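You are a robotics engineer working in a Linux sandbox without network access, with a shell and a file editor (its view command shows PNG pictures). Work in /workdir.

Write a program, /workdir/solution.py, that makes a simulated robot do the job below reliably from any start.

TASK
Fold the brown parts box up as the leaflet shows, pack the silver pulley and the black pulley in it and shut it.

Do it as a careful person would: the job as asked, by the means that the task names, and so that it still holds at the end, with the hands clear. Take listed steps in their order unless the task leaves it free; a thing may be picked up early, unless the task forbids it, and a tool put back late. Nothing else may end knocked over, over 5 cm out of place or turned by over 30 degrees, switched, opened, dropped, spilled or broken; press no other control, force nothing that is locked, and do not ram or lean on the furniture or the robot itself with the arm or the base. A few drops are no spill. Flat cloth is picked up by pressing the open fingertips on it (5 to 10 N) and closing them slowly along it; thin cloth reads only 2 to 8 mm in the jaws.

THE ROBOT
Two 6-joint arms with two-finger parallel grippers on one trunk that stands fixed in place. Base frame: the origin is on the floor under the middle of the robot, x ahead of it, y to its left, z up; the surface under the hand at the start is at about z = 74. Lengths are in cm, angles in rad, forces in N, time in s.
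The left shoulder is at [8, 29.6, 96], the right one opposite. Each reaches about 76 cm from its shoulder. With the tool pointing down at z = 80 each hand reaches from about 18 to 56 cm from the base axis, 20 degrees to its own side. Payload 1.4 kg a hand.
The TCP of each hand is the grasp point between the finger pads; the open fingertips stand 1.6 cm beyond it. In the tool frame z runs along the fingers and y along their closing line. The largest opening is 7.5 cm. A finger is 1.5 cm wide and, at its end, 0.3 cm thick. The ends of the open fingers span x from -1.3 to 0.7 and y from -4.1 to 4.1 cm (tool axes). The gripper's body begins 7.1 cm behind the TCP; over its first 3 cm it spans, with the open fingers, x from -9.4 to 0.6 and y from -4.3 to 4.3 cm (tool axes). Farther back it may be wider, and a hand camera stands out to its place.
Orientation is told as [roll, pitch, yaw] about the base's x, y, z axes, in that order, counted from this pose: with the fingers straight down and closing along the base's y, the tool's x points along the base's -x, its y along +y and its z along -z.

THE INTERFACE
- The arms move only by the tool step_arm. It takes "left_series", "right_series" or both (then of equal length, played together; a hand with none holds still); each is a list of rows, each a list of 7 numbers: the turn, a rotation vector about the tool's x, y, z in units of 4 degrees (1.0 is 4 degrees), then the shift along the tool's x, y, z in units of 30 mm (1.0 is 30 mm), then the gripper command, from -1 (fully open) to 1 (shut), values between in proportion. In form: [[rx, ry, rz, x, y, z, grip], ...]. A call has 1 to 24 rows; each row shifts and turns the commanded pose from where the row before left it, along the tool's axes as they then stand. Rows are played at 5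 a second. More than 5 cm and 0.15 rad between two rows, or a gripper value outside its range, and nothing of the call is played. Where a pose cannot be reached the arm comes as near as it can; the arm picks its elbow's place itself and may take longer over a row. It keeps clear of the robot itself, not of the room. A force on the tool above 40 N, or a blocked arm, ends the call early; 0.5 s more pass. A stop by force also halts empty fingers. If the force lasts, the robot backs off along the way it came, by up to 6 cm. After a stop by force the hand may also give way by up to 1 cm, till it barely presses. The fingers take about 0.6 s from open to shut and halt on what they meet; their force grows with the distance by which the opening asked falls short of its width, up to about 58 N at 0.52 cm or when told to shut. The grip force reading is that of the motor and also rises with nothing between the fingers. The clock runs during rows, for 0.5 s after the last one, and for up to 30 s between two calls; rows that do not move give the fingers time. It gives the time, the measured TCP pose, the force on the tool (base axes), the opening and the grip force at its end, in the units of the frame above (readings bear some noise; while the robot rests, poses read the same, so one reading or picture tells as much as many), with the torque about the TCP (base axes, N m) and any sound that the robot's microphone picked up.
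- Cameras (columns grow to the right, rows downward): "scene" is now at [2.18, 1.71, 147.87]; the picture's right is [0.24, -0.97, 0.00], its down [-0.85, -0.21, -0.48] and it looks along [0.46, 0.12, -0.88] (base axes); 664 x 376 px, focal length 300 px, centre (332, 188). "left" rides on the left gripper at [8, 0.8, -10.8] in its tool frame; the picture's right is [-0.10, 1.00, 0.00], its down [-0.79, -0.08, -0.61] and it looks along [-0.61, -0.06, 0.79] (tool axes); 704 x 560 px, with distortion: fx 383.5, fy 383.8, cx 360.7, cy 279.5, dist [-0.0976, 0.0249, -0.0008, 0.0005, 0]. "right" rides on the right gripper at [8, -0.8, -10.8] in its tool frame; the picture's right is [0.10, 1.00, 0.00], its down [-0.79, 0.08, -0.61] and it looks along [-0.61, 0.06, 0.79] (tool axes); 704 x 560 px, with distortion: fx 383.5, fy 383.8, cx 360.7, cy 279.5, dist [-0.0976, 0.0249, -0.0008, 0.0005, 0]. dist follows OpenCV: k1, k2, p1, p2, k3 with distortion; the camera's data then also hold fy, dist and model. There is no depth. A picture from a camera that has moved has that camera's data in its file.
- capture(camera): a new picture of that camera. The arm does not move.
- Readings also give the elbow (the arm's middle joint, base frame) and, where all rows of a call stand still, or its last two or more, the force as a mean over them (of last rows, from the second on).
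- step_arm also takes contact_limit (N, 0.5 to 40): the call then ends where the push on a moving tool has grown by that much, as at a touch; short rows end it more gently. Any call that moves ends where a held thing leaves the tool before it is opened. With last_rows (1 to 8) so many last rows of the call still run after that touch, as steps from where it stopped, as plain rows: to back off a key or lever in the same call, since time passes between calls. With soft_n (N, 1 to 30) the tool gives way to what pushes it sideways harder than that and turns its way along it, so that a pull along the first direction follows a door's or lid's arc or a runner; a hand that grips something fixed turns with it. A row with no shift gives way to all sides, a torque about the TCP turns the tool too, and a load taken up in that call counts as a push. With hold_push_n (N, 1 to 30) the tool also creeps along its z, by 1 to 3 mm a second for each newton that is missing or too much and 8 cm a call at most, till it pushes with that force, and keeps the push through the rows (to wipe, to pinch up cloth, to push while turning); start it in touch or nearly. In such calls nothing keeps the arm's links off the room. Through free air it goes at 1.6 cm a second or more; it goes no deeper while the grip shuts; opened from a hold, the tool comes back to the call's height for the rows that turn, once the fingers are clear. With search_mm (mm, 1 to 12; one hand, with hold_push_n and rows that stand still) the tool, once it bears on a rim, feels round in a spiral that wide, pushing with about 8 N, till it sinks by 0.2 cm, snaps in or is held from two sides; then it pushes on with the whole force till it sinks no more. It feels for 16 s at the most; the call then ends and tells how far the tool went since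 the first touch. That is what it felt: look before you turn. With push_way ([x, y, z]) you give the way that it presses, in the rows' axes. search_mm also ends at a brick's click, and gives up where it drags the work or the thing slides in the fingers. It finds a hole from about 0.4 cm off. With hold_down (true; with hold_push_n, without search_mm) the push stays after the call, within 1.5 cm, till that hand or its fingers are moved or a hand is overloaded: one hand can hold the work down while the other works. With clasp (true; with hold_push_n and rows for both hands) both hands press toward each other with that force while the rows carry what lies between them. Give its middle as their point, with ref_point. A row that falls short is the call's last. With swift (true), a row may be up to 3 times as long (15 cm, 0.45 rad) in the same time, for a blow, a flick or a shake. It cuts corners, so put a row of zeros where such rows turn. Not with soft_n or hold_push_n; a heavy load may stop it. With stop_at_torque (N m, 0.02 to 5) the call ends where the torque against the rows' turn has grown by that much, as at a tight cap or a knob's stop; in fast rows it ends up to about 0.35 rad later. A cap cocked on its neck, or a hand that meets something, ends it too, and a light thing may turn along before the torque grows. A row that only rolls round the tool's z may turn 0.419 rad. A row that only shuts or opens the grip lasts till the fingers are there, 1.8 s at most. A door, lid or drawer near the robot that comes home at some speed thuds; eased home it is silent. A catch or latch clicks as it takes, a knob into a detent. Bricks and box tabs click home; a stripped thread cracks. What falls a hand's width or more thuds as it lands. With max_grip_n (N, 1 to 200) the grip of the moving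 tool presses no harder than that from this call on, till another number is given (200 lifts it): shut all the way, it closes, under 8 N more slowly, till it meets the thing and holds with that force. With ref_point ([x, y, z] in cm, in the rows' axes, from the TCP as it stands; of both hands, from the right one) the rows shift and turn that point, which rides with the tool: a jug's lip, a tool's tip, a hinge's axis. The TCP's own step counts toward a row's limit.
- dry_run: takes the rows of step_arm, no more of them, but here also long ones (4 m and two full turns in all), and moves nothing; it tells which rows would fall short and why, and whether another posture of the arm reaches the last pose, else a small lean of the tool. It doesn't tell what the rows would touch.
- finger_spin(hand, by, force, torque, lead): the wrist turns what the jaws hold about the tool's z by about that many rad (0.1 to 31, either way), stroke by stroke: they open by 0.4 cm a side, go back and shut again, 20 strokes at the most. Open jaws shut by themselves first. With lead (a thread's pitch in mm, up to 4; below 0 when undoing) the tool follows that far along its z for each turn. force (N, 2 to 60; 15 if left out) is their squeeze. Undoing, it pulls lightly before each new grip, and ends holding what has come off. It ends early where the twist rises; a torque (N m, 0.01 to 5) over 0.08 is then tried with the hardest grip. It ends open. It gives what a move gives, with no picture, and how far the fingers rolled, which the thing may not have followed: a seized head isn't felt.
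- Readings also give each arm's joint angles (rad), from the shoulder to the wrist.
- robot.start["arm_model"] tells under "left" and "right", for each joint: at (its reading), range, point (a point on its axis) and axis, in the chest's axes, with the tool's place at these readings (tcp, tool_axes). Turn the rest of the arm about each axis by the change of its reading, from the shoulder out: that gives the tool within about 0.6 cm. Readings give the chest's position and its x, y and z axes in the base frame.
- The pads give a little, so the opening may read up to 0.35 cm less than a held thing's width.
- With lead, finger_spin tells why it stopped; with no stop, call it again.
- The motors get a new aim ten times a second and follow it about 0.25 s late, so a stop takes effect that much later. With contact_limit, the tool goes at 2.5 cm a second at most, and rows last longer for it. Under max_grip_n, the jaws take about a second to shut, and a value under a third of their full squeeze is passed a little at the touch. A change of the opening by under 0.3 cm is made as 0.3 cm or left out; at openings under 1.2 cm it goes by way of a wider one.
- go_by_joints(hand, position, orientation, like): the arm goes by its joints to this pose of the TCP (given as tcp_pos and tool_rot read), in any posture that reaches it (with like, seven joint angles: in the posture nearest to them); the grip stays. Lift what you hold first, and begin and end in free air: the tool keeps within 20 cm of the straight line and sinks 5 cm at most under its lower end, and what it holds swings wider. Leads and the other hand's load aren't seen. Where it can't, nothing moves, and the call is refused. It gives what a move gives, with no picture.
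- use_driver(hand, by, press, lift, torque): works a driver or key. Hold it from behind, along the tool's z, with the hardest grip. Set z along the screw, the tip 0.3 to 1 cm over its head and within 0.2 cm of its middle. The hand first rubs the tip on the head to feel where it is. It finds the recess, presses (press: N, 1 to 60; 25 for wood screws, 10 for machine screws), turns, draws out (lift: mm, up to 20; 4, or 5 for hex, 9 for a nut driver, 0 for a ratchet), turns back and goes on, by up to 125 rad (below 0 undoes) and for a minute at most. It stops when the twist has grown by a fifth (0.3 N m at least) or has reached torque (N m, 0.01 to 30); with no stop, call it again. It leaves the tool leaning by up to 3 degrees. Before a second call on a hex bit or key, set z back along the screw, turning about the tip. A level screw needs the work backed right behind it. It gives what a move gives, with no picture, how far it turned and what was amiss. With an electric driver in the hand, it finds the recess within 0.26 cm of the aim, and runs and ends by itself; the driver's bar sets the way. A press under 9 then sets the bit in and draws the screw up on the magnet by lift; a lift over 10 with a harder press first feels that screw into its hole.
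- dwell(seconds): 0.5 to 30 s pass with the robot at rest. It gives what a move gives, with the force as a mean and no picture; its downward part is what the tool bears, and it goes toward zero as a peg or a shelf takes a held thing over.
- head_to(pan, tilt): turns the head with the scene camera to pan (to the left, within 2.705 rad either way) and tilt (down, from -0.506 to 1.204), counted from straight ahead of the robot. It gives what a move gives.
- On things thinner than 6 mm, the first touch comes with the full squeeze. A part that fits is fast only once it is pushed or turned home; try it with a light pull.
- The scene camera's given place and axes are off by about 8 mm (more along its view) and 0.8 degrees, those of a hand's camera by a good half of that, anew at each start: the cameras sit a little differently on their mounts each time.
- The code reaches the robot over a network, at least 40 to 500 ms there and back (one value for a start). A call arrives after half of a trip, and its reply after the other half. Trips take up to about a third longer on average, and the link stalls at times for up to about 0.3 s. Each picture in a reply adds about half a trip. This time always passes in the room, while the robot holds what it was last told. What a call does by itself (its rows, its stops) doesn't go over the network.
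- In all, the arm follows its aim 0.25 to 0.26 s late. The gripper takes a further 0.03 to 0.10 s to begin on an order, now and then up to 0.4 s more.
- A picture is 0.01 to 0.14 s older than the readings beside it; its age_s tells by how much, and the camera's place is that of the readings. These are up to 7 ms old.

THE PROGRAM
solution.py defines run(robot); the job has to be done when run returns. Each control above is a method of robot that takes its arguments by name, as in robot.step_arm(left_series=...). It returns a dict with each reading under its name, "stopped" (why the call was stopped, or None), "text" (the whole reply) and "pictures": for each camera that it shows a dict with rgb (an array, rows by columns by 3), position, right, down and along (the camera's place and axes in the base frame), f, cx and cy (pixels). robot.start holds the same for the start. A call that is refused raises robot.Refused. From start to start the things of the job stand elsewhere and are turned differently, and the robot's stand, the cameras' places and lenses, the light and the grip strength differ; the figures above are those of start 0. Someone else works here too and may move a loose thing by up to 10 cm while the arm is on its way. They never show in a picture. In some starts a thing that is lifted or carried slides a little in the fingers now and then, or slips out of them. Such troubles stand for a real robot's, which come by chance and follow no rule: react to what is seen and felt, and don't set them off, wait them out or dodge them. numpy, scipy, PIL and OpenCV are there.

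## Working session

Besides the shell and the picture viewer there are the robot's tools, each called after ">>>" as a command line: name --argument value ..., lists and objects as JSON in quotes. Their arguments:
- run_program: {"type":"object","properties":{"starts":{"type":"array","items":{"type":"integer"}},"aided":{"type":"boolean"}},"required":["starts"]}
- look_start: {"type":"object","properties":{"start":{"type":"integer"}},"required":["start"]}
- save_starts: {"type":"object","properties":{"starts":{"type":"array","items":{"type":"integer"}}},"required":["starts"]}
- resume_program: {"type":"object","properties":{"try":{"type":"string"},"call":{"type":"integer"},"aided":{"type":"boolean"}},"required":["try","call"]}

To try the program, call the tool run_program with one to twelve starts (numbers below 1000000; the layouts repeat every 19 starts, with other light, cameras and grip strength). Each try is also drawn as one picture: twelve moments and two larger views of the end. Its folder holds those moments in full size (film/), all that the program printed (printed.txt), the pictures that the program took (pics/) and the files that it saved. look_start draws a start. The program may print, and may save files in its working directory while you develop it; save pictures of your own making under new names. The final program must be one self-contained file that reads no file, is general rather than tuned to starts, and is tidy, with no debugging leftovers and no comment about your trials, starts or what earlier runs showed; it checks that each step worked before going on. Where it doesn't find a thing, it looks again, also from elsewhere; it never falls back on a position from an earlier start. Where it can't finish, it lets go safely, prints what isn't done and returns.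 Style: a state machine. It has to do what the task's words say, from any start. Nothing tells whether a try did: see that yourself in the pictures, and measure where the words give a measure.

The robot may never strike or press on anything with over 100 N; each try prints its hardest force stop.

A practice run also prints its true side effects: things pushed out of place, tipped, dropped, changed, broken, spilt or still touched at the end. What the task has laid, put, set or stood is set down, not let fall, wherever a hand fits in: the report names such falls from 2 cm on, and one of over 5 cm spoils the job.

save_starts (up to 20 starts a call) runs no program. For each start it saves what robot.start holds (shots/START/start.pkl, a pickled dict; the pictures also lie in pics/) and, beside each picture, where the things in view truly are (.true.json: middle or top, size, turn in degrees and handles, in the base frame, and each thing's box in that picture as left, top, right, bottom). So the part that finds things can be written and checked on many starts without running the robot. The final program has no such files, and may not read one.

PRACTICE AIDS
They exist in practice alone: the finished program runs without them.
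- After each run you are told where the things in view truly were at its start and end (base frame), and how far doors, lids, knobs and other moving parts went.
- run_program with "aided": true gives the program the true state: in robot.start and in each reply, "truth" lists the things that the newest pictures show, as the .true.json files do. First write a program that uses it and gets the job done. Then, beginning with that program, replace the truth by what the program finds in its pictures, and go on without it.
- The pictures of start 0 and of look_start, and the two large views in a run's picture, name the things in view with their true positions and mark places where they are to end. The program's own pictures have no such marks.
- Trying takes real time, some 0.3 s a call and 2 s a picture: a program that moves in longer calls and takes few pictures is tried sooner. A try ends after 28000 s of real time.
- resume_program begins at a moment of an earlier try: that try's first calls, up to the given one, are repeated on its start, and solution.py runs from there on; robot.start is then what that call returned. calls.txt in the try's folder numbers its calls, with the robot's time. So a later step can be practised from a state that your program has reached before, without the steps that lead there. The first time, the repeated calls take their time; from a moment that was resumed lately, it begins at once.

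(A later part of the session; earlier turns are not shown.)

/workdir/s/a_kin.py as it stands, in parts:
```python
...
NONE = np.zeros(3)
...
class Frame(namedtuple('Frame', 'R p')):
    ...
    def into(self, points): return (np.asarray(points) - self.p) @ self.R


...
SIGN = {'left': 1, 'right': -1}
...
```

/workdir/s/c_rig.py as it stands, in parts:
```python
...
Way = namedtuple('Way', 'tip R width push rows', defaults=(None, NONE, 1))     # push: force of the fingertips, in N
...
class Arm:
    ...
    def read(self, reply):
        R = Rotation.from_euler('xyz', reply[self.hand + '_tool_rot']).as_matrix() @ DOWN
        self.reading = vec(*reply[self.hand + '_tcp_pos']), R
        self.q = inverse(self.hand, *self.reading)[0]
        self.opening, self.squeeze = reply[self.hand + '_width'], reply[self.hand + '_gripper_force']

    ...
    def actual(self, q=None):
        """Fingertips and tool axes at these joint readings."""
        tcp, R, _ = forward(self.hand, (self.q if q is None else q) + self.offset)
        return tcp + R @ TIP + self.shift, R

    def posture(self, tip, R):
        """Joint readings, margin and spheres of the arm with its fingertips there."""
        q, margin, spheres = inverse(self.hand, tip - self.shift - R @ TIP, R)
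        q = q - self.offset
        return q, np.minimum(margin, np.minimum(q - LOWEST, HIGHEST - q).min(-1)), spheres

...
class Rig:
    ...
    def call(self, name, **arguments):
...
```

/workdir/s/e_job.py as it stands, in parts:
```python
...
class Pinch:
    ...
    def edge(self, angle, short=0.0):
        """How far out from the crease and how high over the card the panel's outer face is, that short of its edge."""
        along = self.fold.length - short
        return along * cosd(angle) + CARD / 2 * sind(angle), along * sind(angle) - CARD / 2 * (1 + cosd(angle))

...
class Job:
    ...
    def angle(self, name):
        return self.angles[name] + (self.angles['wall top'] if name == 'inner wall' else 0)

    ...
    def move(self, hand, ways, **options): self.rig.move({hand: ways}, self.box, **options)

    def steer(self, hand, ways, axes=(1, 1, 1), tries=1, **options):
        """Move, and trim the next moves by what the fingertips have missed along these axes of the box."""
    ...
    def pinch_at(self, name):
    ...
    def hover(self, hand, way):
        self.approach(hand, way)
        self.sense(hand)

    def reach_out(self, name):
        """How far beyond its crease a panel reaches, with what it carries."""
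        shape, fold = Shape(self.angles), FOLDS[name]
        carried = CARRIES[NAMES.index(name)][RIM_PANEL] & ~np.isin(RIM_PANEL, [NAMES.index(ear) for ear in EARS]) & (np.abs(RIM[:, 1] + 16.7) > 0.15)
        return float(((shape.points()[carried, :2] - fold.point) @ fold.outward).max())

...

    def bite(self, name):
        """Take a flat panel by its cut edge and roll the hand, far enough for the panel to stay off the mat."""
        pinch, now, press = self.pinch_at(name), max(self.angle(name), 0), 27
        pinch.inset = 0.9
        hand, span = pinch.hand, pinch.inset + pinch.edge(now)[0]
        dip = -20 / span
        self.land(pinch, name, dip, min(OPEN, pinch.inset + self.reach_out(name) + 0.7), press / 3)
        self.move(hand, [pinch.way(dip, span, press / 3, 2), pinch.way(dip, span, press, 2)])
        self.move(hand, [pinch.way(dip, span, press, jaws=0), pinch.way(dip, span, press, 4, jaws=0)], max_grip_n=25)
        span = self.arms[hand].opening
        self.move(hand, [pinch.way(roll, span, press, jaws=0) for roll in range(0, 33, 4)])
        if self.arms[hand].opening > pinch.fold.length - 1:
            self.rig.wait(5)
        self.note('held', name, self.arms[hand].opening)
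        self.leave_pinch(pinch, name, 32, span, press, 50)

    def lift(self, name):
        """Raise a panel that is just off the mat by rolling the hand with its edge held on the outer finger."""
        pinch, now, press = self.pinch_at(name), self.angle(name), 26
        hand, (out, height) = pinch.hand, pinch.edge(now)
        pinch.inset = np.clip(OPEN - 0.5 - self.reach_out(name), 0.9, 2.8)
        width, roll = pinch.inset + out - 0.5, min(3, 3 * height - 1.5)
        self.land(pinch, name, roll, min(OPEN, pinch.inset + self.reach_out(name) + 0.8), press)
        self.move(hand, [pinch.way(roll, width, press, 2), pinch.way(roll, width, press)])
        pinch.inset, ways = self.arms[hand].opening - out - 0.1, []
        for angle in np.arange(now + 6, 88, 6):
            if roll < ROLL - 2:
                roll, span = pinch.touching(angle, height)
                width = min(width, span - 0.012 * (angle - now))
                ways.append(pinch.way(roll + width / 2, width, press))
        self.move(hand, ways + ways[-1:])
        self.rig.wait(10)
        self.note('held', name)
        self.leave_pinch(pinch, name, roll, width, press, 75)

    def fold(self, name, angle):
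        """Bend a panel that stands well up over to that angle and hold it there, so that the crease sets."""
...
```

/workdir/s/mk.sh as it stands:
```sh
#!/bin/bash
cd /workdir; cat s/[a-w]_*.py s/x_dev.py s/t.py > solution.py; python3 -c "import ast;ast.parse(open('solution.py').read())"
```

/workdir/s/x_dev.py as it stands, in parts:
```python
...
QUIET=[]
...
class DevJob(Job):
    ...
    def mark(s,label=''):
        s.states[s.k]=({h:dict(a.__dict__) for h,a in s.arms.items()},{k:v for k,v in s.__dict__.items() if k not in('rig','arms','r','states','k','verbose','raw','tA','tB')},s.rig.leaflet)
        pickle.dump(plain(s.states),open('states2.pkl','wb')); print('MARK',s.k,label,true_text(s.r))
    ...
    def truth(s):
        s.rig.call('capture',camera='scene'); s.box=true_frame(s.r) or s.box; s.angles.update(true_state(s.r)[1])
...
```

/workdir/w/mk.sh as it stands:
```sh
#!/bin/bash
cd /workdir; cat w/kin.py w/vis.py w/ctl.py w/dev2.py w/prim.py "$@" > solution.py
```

>>> resume_program --try "102_start6" --call 512 --aided true

```text
start 6: the program ran to its end; ended at 1334 s after 13 calls; force stops 0; side effects: none; picture: runs/103_start6/film.png
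truly, at the start (base frame, cm): brown parts box middle [34.8, 3.3, 74.1], turned -19.0 degrees; silver pulley middle [51.8, -10.0, 75.3], turned 134.0 degrees; brown parts box inside top [34.9, 3.5, 74.3], turned -19.0 degrees; black pulley middle [29.3, -18.9, 75.3], turned 109.0 degrees; brown parts box left back ear middle [27.6, 16.4, 74.1], turned to 0.0 degrees (shut 90.0, open 0.0); brown parts box back wall middle [38.1, 12.9, 74.1], turned to -0.0 degrees (shut 90.0, open 0.0); brown parts box left side middle [24.3, 6.9, 74.1], turned to 0.0 degrees (shut 90.0, open 0.0); brown parts box left lid wing middle [31.7, 25.5, 74.1], turned to 0.0 degrees (shut 90.0, open 0.0); brown parts box lid middle [41.2, 22.0, 74.1], turned to 0.0 degrees (shut 90.0, open 0.0); brown parts box inner wall middle [30.1, -10.5, 74.1], turned to 0.0 degrees (shut 90.0, open 0.0); brown parts box right back ear middle [48.6, 9.3, 74.1], turned to 0.0 degrees (shut 90.0, open 0.0); brown parts box left front ear middle [21.0, -2.8, 74.1], turned to 0.0 degrees (shut 90.0, open 0.0); brown parts box wall top middle [30.8, -8.4, 74.1], turned to 0.0 degrees (shut 90.0, open 0.0); brown parts box front wall middle [31.6, -6.3, 74.1], turned to -0.0 degrees (shut 90.0, open 0.0); brown parts box right side middle [45.3, -0.3, 74.1], turned to 0.0 degrees (shut 90.0, open 0.0); brown parts box right lid wing middle [50.9, 19.0, 74.1], turned to 0.0 degrees (shut 90.0, open 0.0)
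truly, at the end (base frame, cm): brown parts box middle [41.0, 9.5, 74.2], turned -3.0 degrees; silver pulley middle [51.8, -10.0, 75.3], turned 133.0 degrees; brown parts box inside top [41.0, 9.7, 74.3], turned -3.0 degrees; black pulley middle [29.3, -18.9, 75.3], turned 109.0 degrees; brown parts box left lid wing middle [32.1, 30.1, 74.5], turned to 15.5 degrees (shut 90.0, open 0.0); brown parts box lid flap middle [42.7, 36.6, 75.7], turned to 99.9 degrees (shut 90.0, open 0.0); brown parts box lid middle [42.2, 29.2, 74.1], turned to 0.0 degrees (shut 90.0, open 0.0); brown parts box left back ear middle [34.7, 17.8, 76.0], turned to 87.5 degrees (shut 90.0, open 0.0); brown parts box back wall middle [41.6, 19.6, 74.2], turned to -0.0 degrees (shut 90.0, open 0.0); brown parts box right lid wing middle [52.4, 28.8, 74.2], turned to 0.1 degrees (shut 90.0, open 0.0); brown parts box left side middle [32.0, 10.0, 76.1], turned to 92.0 degrees (shut 90.0, open 0.0); brown parts box right back ear middle [48.3, 16.8, 76.0], turned to 93.4 degrees (shut 90.0, open 0.0); brown parts box right side middle [50.1, 9.0, 76.1], turned to 91.9 degrees (shut 90.0, open 0.0); brown parts box inner wall middle [40.6, 2.0, 76.2], turned to 96.4 degrees (shut 90.0, open 0.0); brown parts box wall top middle [40.6, 1.7, 78.1], turned to 82.5 degrees (shut 90.0, open 0.0); brown parts box front wall middle [40.5, 1.3, 76.1], turned to 89.3 degrees (shut 90.0, open 0.0)
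truly, parts that move: brown parts box left back ear turns from 90 (shut) to 0 (open) degrees: 0 at the start, 0 to 87.5 on the way, 87.5 at the end; brown parts box back wall turns from 90 (shut) to 0 (open) degrees: -0 at the start, -0.1 to -0 on the way, -0 at the end; brown parts box left side turns from 90 (shut) to 0 (open) degrees: 0 at the start, 0 to 92 on the way, 92 at the end; brown parts box left lid wing turns from 90 (shut) to 0 (open) degrees: 0 at the start, 0 to 40.8 on the way, 15.5 at the end; brown parts box lid turns from 90 (shut) to 0 (open) degrees: 0 at the start, 0 to 0 on the way, 0 at the end; brown parts box inner wall turns from 90 (shut) to 0 (open) degrees: 0 at the start, 0 to 96.4 on the way, 96.4 at the end; brown parts box right back ear turns from 90 (shut) to 0 (open) degrees: 0 at the start, 0 to 93.4 on the way, 93.4 at the end; brown parts box left front ear turns from 90 (shut) to 0 (open) degrees: 0 at the start, 0 to 89.5 on the way, 89.5 at the end
512 pinch left wing left [-8.68 22.05  0.3 ] 0.0 
tilt [ 0.8  -0.18 -3.31]
  516 l to [-10.14  22.05   0.1 ] err [-0.04 -0.14  0.24] [-0.4  0.7 -0.1] w4.7 g0.1 LW=5 B(41.1,9.5,74.2,-4.0,0)
  517 l to [-9.79 22.05  0.13] err [-1.24 -0.18 -0.2 ] [-0.4  2.7 -0. ] w4.0 g0.0 LW=5 B(41.1,9.5,74.2,-4.0,0)
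  518 l to [-9.79 22.05  0.13] err [-1.14 -0.09 -0.19] [-0.2  2.2 -0. ] w3.2 g21.5 LW=6 B(41.0,9.5,74.2,-3.0,0)
  519 l to [-9.39 22.05  0.53] err [-1.01 -0.1   0.04] [ 0.1  1.7 -0.3] w3.0 g22.0 LW=17 B(41.0,9.5,74.2,-3.0,0)
  520 l to [-9.34 22.05  0.75] err [-1.09 -0.11  0.03] [ 0.2  1.8 -0.2] w2.8 g22.9 LW=25 B(41.0,9.5,74.2,-3.0,0)
  521 l to [-9.26 22.05  0.96] err [-1.06 -0.08  0.06] [ 0.3  1.7 -0.5] w2.8 g23.6 LW=32 B(41.0,9.5,74.2,-3.0,0)
  522 l to [-9.16 22.05  1.16] err [-1.03 -0.07  0.1 ] [ 0.2  1.8 -0.5] w2.7 g21.9 LW=41 B(41.0,9.5,74.2,-3.0,0)
  see 525 left [-0.41  0.1  -0.5 ] 278/0.54 459/0.57 LW=17
```

```bash
cd /workdir; python3 - <<'EOF'
s=open('s/e_job.py').read()
old=s[s.index("    def bite(self, name):"):s.index("        self.move(hand, [pinch.way(dip, span, press, jaws=0), pinch.way(dip, span, press, 4, jaws=0)], max_grip_n=25)")]
new='''    def bite(self, name):
        """Take a flat panel by its cut edge and roll the hand, far enough for the panel to stay off the mat."""
        pinch, now, press = self.pinch_at(name), max(self.angle(name), 0), 27
        pinch.inset = 1.0
        hand, span = pinch.hand, pinch.inset + pinch.edge(now)[0]
        dip, clear = -20 / span, pinch.inset + self.reach_out(name) + 0.8 - span

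        def sliding(aside, lift, push=NONE, rows=1):
            way = pinch.way(1.7 * dip, span, lift=lift)
            return Way(way.tip + pinch.out * aside, way.R, span, push, rows)
        self.hover(hand, sliding(clear, 7))
        self.steer(hand, [sliding(clear, 1.2), sliding(clear, 1.2, rows=2)], max_grip_n=200)
        self.move(hand, [sliding(clear, 0, -Z * 3, 4), sliding(-0.5, 0, -Z * 3 - pinch.out * 3, 5)])
        self.move(hand, [pinch.way(dip, span, press / 3, 3), pinch.way(dip, span, press, 2)])
'''
s=s.replace(old,new)
s=s.replace('''        self.move(hand, ways + ways[-1:])
        for stage in np.array_split(np.arange(angle, 122, -5)[::-1], 3):''','''        for stage in np.array_split(range(10), 5):
            self.move(hand, [ways[i]._replace(rows=2) for i in stage], max_grip_n=12)
        for stage in np.array_split(np.arange(angle, 122, -5)[::-1], 3):''')
open('s/e_job.py','w').write(s)
EOF
cat > s/t.py <<'EOF'
def run(robot):
    j=DevJob(robot,'102',553); QUIET[:]='LBE','RBE','LS','RS','LFE','RFE','FW','WT','IW','FL'
    j.verbose=True
    j.fold('left wing',165); j.mark('lw')
    j.bite('right wing'); j.mark('rw')
EOF
sh s/mk.sh
```

```text
(no output)
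```

>>> resume_program --try "102_start6" --call 553 --aided true

```text
start 6: the program crashed; ended at 1451 s after 17 calls; force stops 0; side effects: none; picture: runs/104_start6/film.png
truly, at the start (base frame, cm): brown parts box middle [34.8, 3.3, 74.1], turned -19.0 degrees; silver pulley middle [51.8, -10.0, 75.3], turned 134.0 degrees; brown parts box inside top [34.9, 3.5, 74.3], turned -19.0 degrees; black pulley middle [29.3, -18.9, 75.3], turned 109.0 degrees; brown parts box left back ear middle [27.6, 16.4, 74.1], turned to 0.0 degrees (shut 90.0, open 0.0); brown parts box back wall middle [38.1, 12.9, 74.1], turned to -0.0 degrees (shut 90.0, open 0.0); brown parts box left side middle [24.3, 6.9, 74.1], turned to 0.0 degrees (shut 90.0, open 0.0); brown parts box left lid wing middle [31.7, 25.5, 74.1], turned to 0.0 degrees (shut 90.0, open 0.0); brown parts box lid middle [41.2, 22.0, 74.1], turned to 0.0 degrees (shut 90.0, open 0.0); brown parts box inner wall middle [30.1, -10.5, 74.1], turned to 0.0 degrees (shut 90.0, open 0.0); brown parts box right back ear middle [48.6, 9.3, 74.1], turned to 0.0 degrees (shut 90.0, open 0.0); brown parts box left front ear middle [21.0, -2.8, 74.1], turned to 0.0 degrees (shut 90.0, open 0.0); brown parts box wall top middle [30.8, -8.4, 74.1], turned to 0.0 degrees (shut 90.0, open 0.0); brown parts box front wall middle [31.6, -6.3, 74.1], turned to -0.0 degrees (shut 90.0, open 0.0); brown parts box right side middle [45.3, -0.3, 74.1], turned to 0.0 degrees (shut 90.0, open 0.0); brown parts box right lid wing middle [50.9, 19.0, 74.1], turned to 0.0 degrees (shut 90.0, open 0.0)
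truly, at the end (base frame, cm): brown parts box middle [42.1, 8.4, 74.2], turned -10.0 degrees; silver pulley middle [51.8, -10.0, 75.3], turned 133.0 degrees; brown parts box inside top [42.2, 8.5, 74.3], turned -10.0 degrees; black pulley middle [29.3, -18.9, 75.3], turned 109.0 degrees; brown parts box right lid wing middle [55.6, 26.3, 74.2], turned to 0.1 degrees (shut 90.0, open 0.0); brown parts box lid flap middle [46.9, 35.1, 75.7], turned to 99.8 degrees (shut 90.0, open 0.0); brown parts box lid middle [45.6, 27.8, 74.1], turned to 0.0 degrees (shut 90.0, open 0.0); brown parts box right back ear middle [50.2, 14.8, 76.0], turned to 93.3 degrees (shut 90.0, open 0.0); brown parts box back wall middle [43.9, 18.3, 74.2], turned to -0.0 degrees (shut 90.0, open 0.0); brown parts box left lid wing middle [36.0, 29.8, 75.1], turned to 40.8 degrees (shut 90.0, open 0.0); leaflet middle [71.7, 10.3, 87.3], turned -97.0 degrees; brown parts box left back ear middle [36.8, 17.4, 76.0], turned to 87.5 degrees (shut 90.0, open 0.0); brown parts box right side middle [51.1, 6.8, 76.1], turned to 91.9 degrees (shut 90.0, open 0.0); brown parts box left side middle [33.2, 10.0, 76.1], turned to 91.9 degrees (shut 90.0, open 0.0); brown parts box wall top middle [40.8, 0.6, 78.1], turned to 82.5 degrees (shut 90.0, open 0.0); brown parts box inner wall middle [40.8, 1.0, 76.2], turned to 96.4 degrees (shut 90.0, open 0.0)
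truly, parts that move: brown parts box left back ear turns from 90 (shut) to 0 (open) degrees: 0 at the start, 0 to 87.5 on the way, 87.5 at the end; brown parts box back wall turns from 90 (shut) to 0 (open) degrees: -0 at the start, -0.1 to -0 on the way, -0 at the end; brown parts box left side turns from 90 (shut) to 0 (open) degrees: 0 at the start, 0 to 92 on the way, 91.9 at the end; brown parts box left lid wing turns from 90 (shut) to 0 (open) degrees: 0 at the start, 0 to 82.3 on the way, 40.8 at the end; brown parts box lid turns from 90 (shut) to 0 (open) degrees: 0 at the start, 0 to 0.1 on the way, 0 at the end; brown parts box inner wall turns from 90 (shut) to 0 (open) degrees: 0 at the start, 0 to 96.4 on the way, 96.4 at the end; brown parts box right back ear turns from 90 (shut) to 0 (open) degrees: 0 at the start, 0 to 93.4 on the way, 93.3 at the end; brown parts box left front ear turns from 90 (shut) to 0 (open) degrees: 0 at the start, 0 to 0 on the way, 0 at the end
 l to [-6.62 23.3   1.54] err [-0.88 -0.3   0.07] [0.2 1.6 0.4] w4.6 g0.1 LW=82 B(41.4,9.0,74.2,-6.0,0)
  562 l to [-6.17 23.3   1.44] err [-1.28 -0.41  0.14] [-0.4  2.6  0.7] w3.7 g0.1 LW=76 B(41.6,8.7,74.2,-8.0,0)
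562 held inset 2.8 3.74 0.1 LW=76 B(41.6,8.7,74.2,-8.0,0)
  563 l to [-6.52 23.3   1.1 ] err [-0.81 -0.38  0.49] [-0.3  2.4  0.5] w2.5 g8.3 LW=65 B(42.1,8.3,74.2,-10.0,0)
563 held inset 2.29 2.5 8.3 LW=65 B(42.1,8.3,74.2,-10.0,0)
  564 l to [-6.74 23.3   0.83] err [-0.61 -0.37  0.74] [-0.4  2.6  0.5] w2.5 g7.8 LW=65 B(42.1,8.3,74.2,-10.0,0)
564 held inset 2.28 2.5 7.8 LW=65 B(42.1,8.3,74.2,-10.0,0)
  565 l to [-6.68 23.3   0.65] err [-0.92 -0.43  0.69] [-1.   3.   0.6] w2.5 g7.2 LW=54 B(42.1,8.3,74.2,-10.0,0)
566 held left wing 2.5 7.9 LW=54 B(42.1,8.3,74.2,-10.0,0)
  see 569 left [-0.44  0.07 -0.55] 362/0.41 421/0.53 LW=43
MARK 569 lw LW=41 B(42.1,8.4,74.2,-10.0,0)
569 pinch right wing left [ 8.68 23.3   0.3 ] 0.0 
   NOTE 570 left hand out of reach, approached as far as the arm can: row 21 (row 21: joint 4 at its end (1 is at the shoulder); short by 0.4 cm and 0.017 rad)
Traceback (most recent call last):
  File "solution.py", line 1187, in run
    j.bite('right wing'); j.mark('rw')
    ~~~~~~^^^^^^^^^^^^^^
  File "solution.py", line 895, in bite
    self.hover(hand, sliding(clear, 7))
    ~~~~~~~~~~^^^^^^^^^^^^^^^^^^^^^^^^^
  File "solution.py", line 861, in hover
    self.approach(hand, way)
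    ~~~~~~~~~~~~~^^^^^^^^^^^
  File "solution.py", line 809, in approach
    self.rig.travel(hand, way.tip, way.R, way.width, self.box, height)
    ~~~~~~~~~~~~~~~^^^^^^^^^^^^^^^^^^^^^^^^^^^^^^^^^^^^^^^^^^^^^^^^^^^
  File "solution.py", line 399, in travel
    self.travel_to_posture(hand, self.arms[hand].posture(frame.out(tip), frame.R @ R)[0], width, height)
    ~~~~~~~~~~~~~~~~~~~~~~^^^^^^^^^^^^^^^^^^^^^^^^^^^^^^^^^^^^^^^^^^^^^^^^^^^^^^^^^^^^^^^^^^^^^^^^^^^^^^
  File "solution.py", line 422, in travel_to_posture
    self.play({hand: [(*forward(hand, q)[:2], arm.width) for q in route]})
    ~~~~~~~~~^^^^^^^^^^^^^^^^^^^^^^^^^^^^^^^^^^^^^^^^^^^^^^^^^^^^^^^^^^^^^
  File "solution.py", line 356, in play
    raise Setback(f'the move was cut short ({reply["stopped"] or "out of reach"})')
<run_path>.Setback: the move was cut short (out of reach)
```

```bash
cd /workdir; cut -c1-150 runs/104*/printed.txt | head -10; ls runs/104*/pics; python3 -c "
from PIL import Image
import glob
f=sorted(glob.glob('runs/104_start6/pics/*left.png')); print(f)
ims=[Image.open(x).resize((440,350)) for x in f[:6]]
o=Image.new('RGB',(1320,350*((len(ims)+2)//3)))
for k,i in enumerate(ims): o.paste(i,(k%3*440,k//3*350))
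o.save('w/a.png')"
```

```text
553 pinch left wing left [-8.68 23.3   0.3 ] 12.0 
  see 556 left [-0.37  0.09 -0.58] 373/0.45 459/0.56
  557 l to [-8.49 23.3   0.64] err [-0.03 -0.36 -0.25] [-0.9 -0.4  0.7] w7.4 g0.1 LW=30 B(41.4,9.1,74.2,-6.0,0)
  558 l to [-7.86 23.3   0.98] err [-0.24 -0.28 -0.2 ] [-0.3 -0.1  0.8] w6.5 g5.8 LW=46 B(41.4,9.1,74.2,-6.0,0)
  559 l to [-7.51 23.3   1.3 ] err [-0.36 -0.3  -0.18] [ 0.1 -0.2  0.7] w5.9 g0.0 LW=60 B(41.4,9.1,74.2,-6.0,0)
  560 l to [-7.09 23.3   1.5 ] err [-0.52 -0.29 -0.04] [0.3 0.9 0.5] w5.2 g0.1 LW=75 B(41.4,9.1,74.2,-6.0,0)
  561 l to [-6.62 23.3   1.54] err [-0.88 -0.3   0.07] [0.2 1.6 0.4] w4.6 g0.1 LW=82 B(41.4,9.0,74.2,-6.0,0)
  562 l to [-6.17 23.3   1.44] err [-1.28 -0.41  0.14] [-0.4  2.6  0.7] w3.7 g0.1 LW=76 B(41.6,8.7,74.2,-8.0,0)
562 held inset 2.8 3.74 0.1 LW=76 B(41.6,8.7,74.2,-8.0,0)
  563 l to [-6.52 23.3   1.1 ] err [-0.81 -0.38  0.49] [-0.3  2.4  0.5] w2.5 g8.3 LW=65 B(42.1,8.3,74.2,-10.0,0)
619_scene.json
619_scene.png
621_left.json
621_left.png
622_scene.json
622_scene.png
634_left.json
634_left.png
635_scene.json
635_scene.png
['runs/104_start6/pics/621_left.png', 'runs/104_start6/pics/634_left.png']
```

```bash
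cd /workdir; cat > s/t.py <<'EOF'
def run(robot):
    j=DevJob(robot,'102',553)
    for h in SIGN: j.arms[h].read(robot.start)
    a=j.arms['left']; print(a.q, robot.start['left_ft_force'], robot.start['left_moment'])
    for c in ('left','scene'): j.rig.call('capture',camera=c)
    j.truth(); print(j.box.into(a.actual()[0]),(j.box.R.T@a.actual()[1]).T); print(j.box.into(a.posture(*a.actual())[2]))
EOF
sh s/mk.sh
```

```text
(no output)
```

>>> resume_program --try "104_start6" --call 562 --aided true

```text
start 6: the program ran to its end; ended at 1420 s after 3 calls; force stops 0; side effects: pk box lid is still touched; pk box left dust is still touched; picture: runs/105_start6/film.png
truly, at the start (base frame, cm): brown parts box middle [34.8, 3.3, 74.1], turned -19.0 degrees; silver pulley middle [51.8, -10.0, 75.3], turned 134.0 degrees; brown parts box inside top [34.9, 3.5, 74.3], turned -19.0 degrees; black pulley middle [29.3, -18.9, 75.3], turned 109.0 degrees; brown parts box left back ear middle [27.6, 16.4, 74.1], turned to 0.0 degrees (shut 90.0, open 0.0); brown parts box back wall middle [38.1, 12.9, 74.1], turned to -0.0 degrees (shut 90.0, open 0.0); brown parts box left side middle [24.3, 6.9, 74.1], turned to 0.0 degrees (shut 90.0, open 0.0); brown parts box left lid wing middle [31.7, 25.5, 74.1], turned to 0.0 degrees (shut 90.0, open 0.0); brown parts box lid middle [41.2, 22.0, 74.1], turned to 0.0 degrees (shut 90.0, open 0.0); brown parts box inner wall middle [30.1, -10.5, 74.1], turned to 0.0 degrees (shut 90.0, open 0.0); brown parts box right back ear middle [48.6, 9.3, 74.1], turned to 0.0 degrees (shut 90.0, open 0.0); brown parts box left front ear middle [21.0, -2.8, 74.1], turned to 0.0 degrees (shut 90.0, open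 0.0); brown parts box wall top middle [30.8, -8.4, 74.1], turned to 0.0 degrees (shut 90.0, open 0.0); brown parts box front wall middle [31.6, -6.3, 74.1], turned to -0.0 degrees (shut 90.0, open 0.0); brown parts box right side middle [45.3, -0.3, 74.1], turned to 0.0 degrees (shut 90.0, open 0.0); brown parts box right lid wing middle [50.9, 19.0, 74.1], turned to 0.0 degrees (shut 90.0, open 0.0)
truly, at the end (base frame, cm): brown parts box middle [41.6, 8.7, 74.2], turned -8.0 degrees; silver pulley middle [51.8, -10.0, 75.3], turned 133.0 degrees; brown parts box inside top [41.6, 8.9, 74.3], turned -8.0 degrees; black pulley middle [29.3, -18.9, 75.3], turned 109.0 degrees; brown parts box left lid wing middle [35.4, 29.8, 75.6], turned to 76.4 degrees (shut 90.0, open 0.0); brown parts box lid middle [44.3, 28.3, 74.1], turned to 0.0 degrees (shut 90.0, open 0.0); brown parts box lid flap middle [45.3, 35.6, 75.7], turned to 99.8 degrees (shut 90.0, open 0.0); brown parts box left back ear middle [35.9, 17.5, 76.0], turned to 87.5 degrees (shut 90.0, open 0.0); brown parts box back wall middle [43.0, 18.8, 74.2], turned to -0.1 degrees (shut 90.0, open 0.0); brown parts box right lid wing middle [54.4, 27.1, 74.2], turned to 0.1 degrees (shut 90.0, open 0.0); brown parts box right back ear middle [49.5, 15.4, 76.0], turned to 93.3 degrees (shut 90.0, open 0.0); brown parts box left side middle [32.6, 10.0, 76.1], turned to 91.9 degrees (shut 90.0, open 0.0); brown parts box right side middle [50.6, 7.5, 76.1], turned to 91.9 degrees (shut 90.0, open 0.0); brown parts box wall top middle [40.5, 1.0, 78.1], turned to 82.5 degrees (shut 90.0, open 0.0); brown parts box front wall middle [40.5, 0.6, 76.1], turned to 89.3 degrees (shut 90.0, open 0.0); leaflet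 middle [71.7, 10.3, 87.3], turned -97.0 degrees
truly, parts that move: brown parts box left back ear turns from 90 (shut) to 0 (open) degrees: 0 at the start, 0 to 87.5 on the way, 87.5 at the end; brown parts box back wall turns from 90 (shut) to 0 (open) degrees: -0 at the start, -0.1 to -0 on the way, -0.1 at the end; brown parts box left side turns from 90 (shut) to 0 (open) degrees: 0 at the start, 0 to 91.9 on the way, 91.9 at the end; brown parts box left lid wing turns from 90 (shut) to 0 (open) degrees: 0 at the start, 0 to 82.3 on the way, 76.4 at the end; brown parts box lid turns from 90 (shut) to 0 (open) degrees: 0 at the start, 0 to 0.1 on the way, 0 at the end; brown parts box inner wall turns from 90 (shut) to 0 (open) degrees: 0 at the start, 0 to 0 on the way, 0 at the end; brown parts box right back ear turns from 90 (shut) to 0 (open) degrees: 0 at the start, 0 to 93.4 on the way, 93.3 at the end; brown parts box left front ear turns from 90 (shut) to 0 (open) degrees: 0 at the start, 0 to 0 on the way, 0 at the end
[ 0.15  1.03  1.41  1.36  1.72 -1.51] [-5.1, -0.3, 12.2] [-0.06, -0.16, -0.07]
[-8.78 23.01  1.41] [[ 0.08  0.98  0.18]
 [ 0.8   0.04 -0.6 ]
 [-0.59  0.19 -0.78]]
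[[ -6.46  22.66   2.13]
 [ -3.22  17.73   4.91]
 [  0.24  19.91   4.42]
 [  1.34  14.79   5.66]
 [  3.16  13.72  14.04]
 [  1.03  30.97  11.93]
 [  0.78  22.92  12.72]
 [ -8.06  22.58   3.32]
 [ -5.99  17.58   6.98]
 [ -7.57  19.51  10.26]
 [ -6.36  14.4   11.42]
 [  1.22  13.62  15.49]
 [ -1.31  30.85  13.68]
 [  0.03  22.88  13.28]
 [-13.62  15.83  35.74]
 [ -9.59  15.76  32.71]
 [ -5.55  15.69  29.67]
 [ -1.52  15.63  26.64]
 [  2.51  15.56  23.61]
 [  6.54  15.5   20.58]
 [  4.29  15.53  17.64]
 [  2.05  15.57  14.7 ]]
```

```bash
cd /workdir; python3 -c "
from PIL import Image
import glob
f=sorted(glob.glob('runs/105_start6/pics/*left.png'))[-1]; g=sorted(glob.glob('runs/105_start6/pics/*scene.png'))[-1]
o=Image.new('RGB',(1368,560)); o.paste(Image.open(f),(0,0)); o.paste(Image.open(g).crop((120,80,420,330)).resize((664,553)),(704,0))
o.save('w/a.png')"
```

```text
(no output)
```

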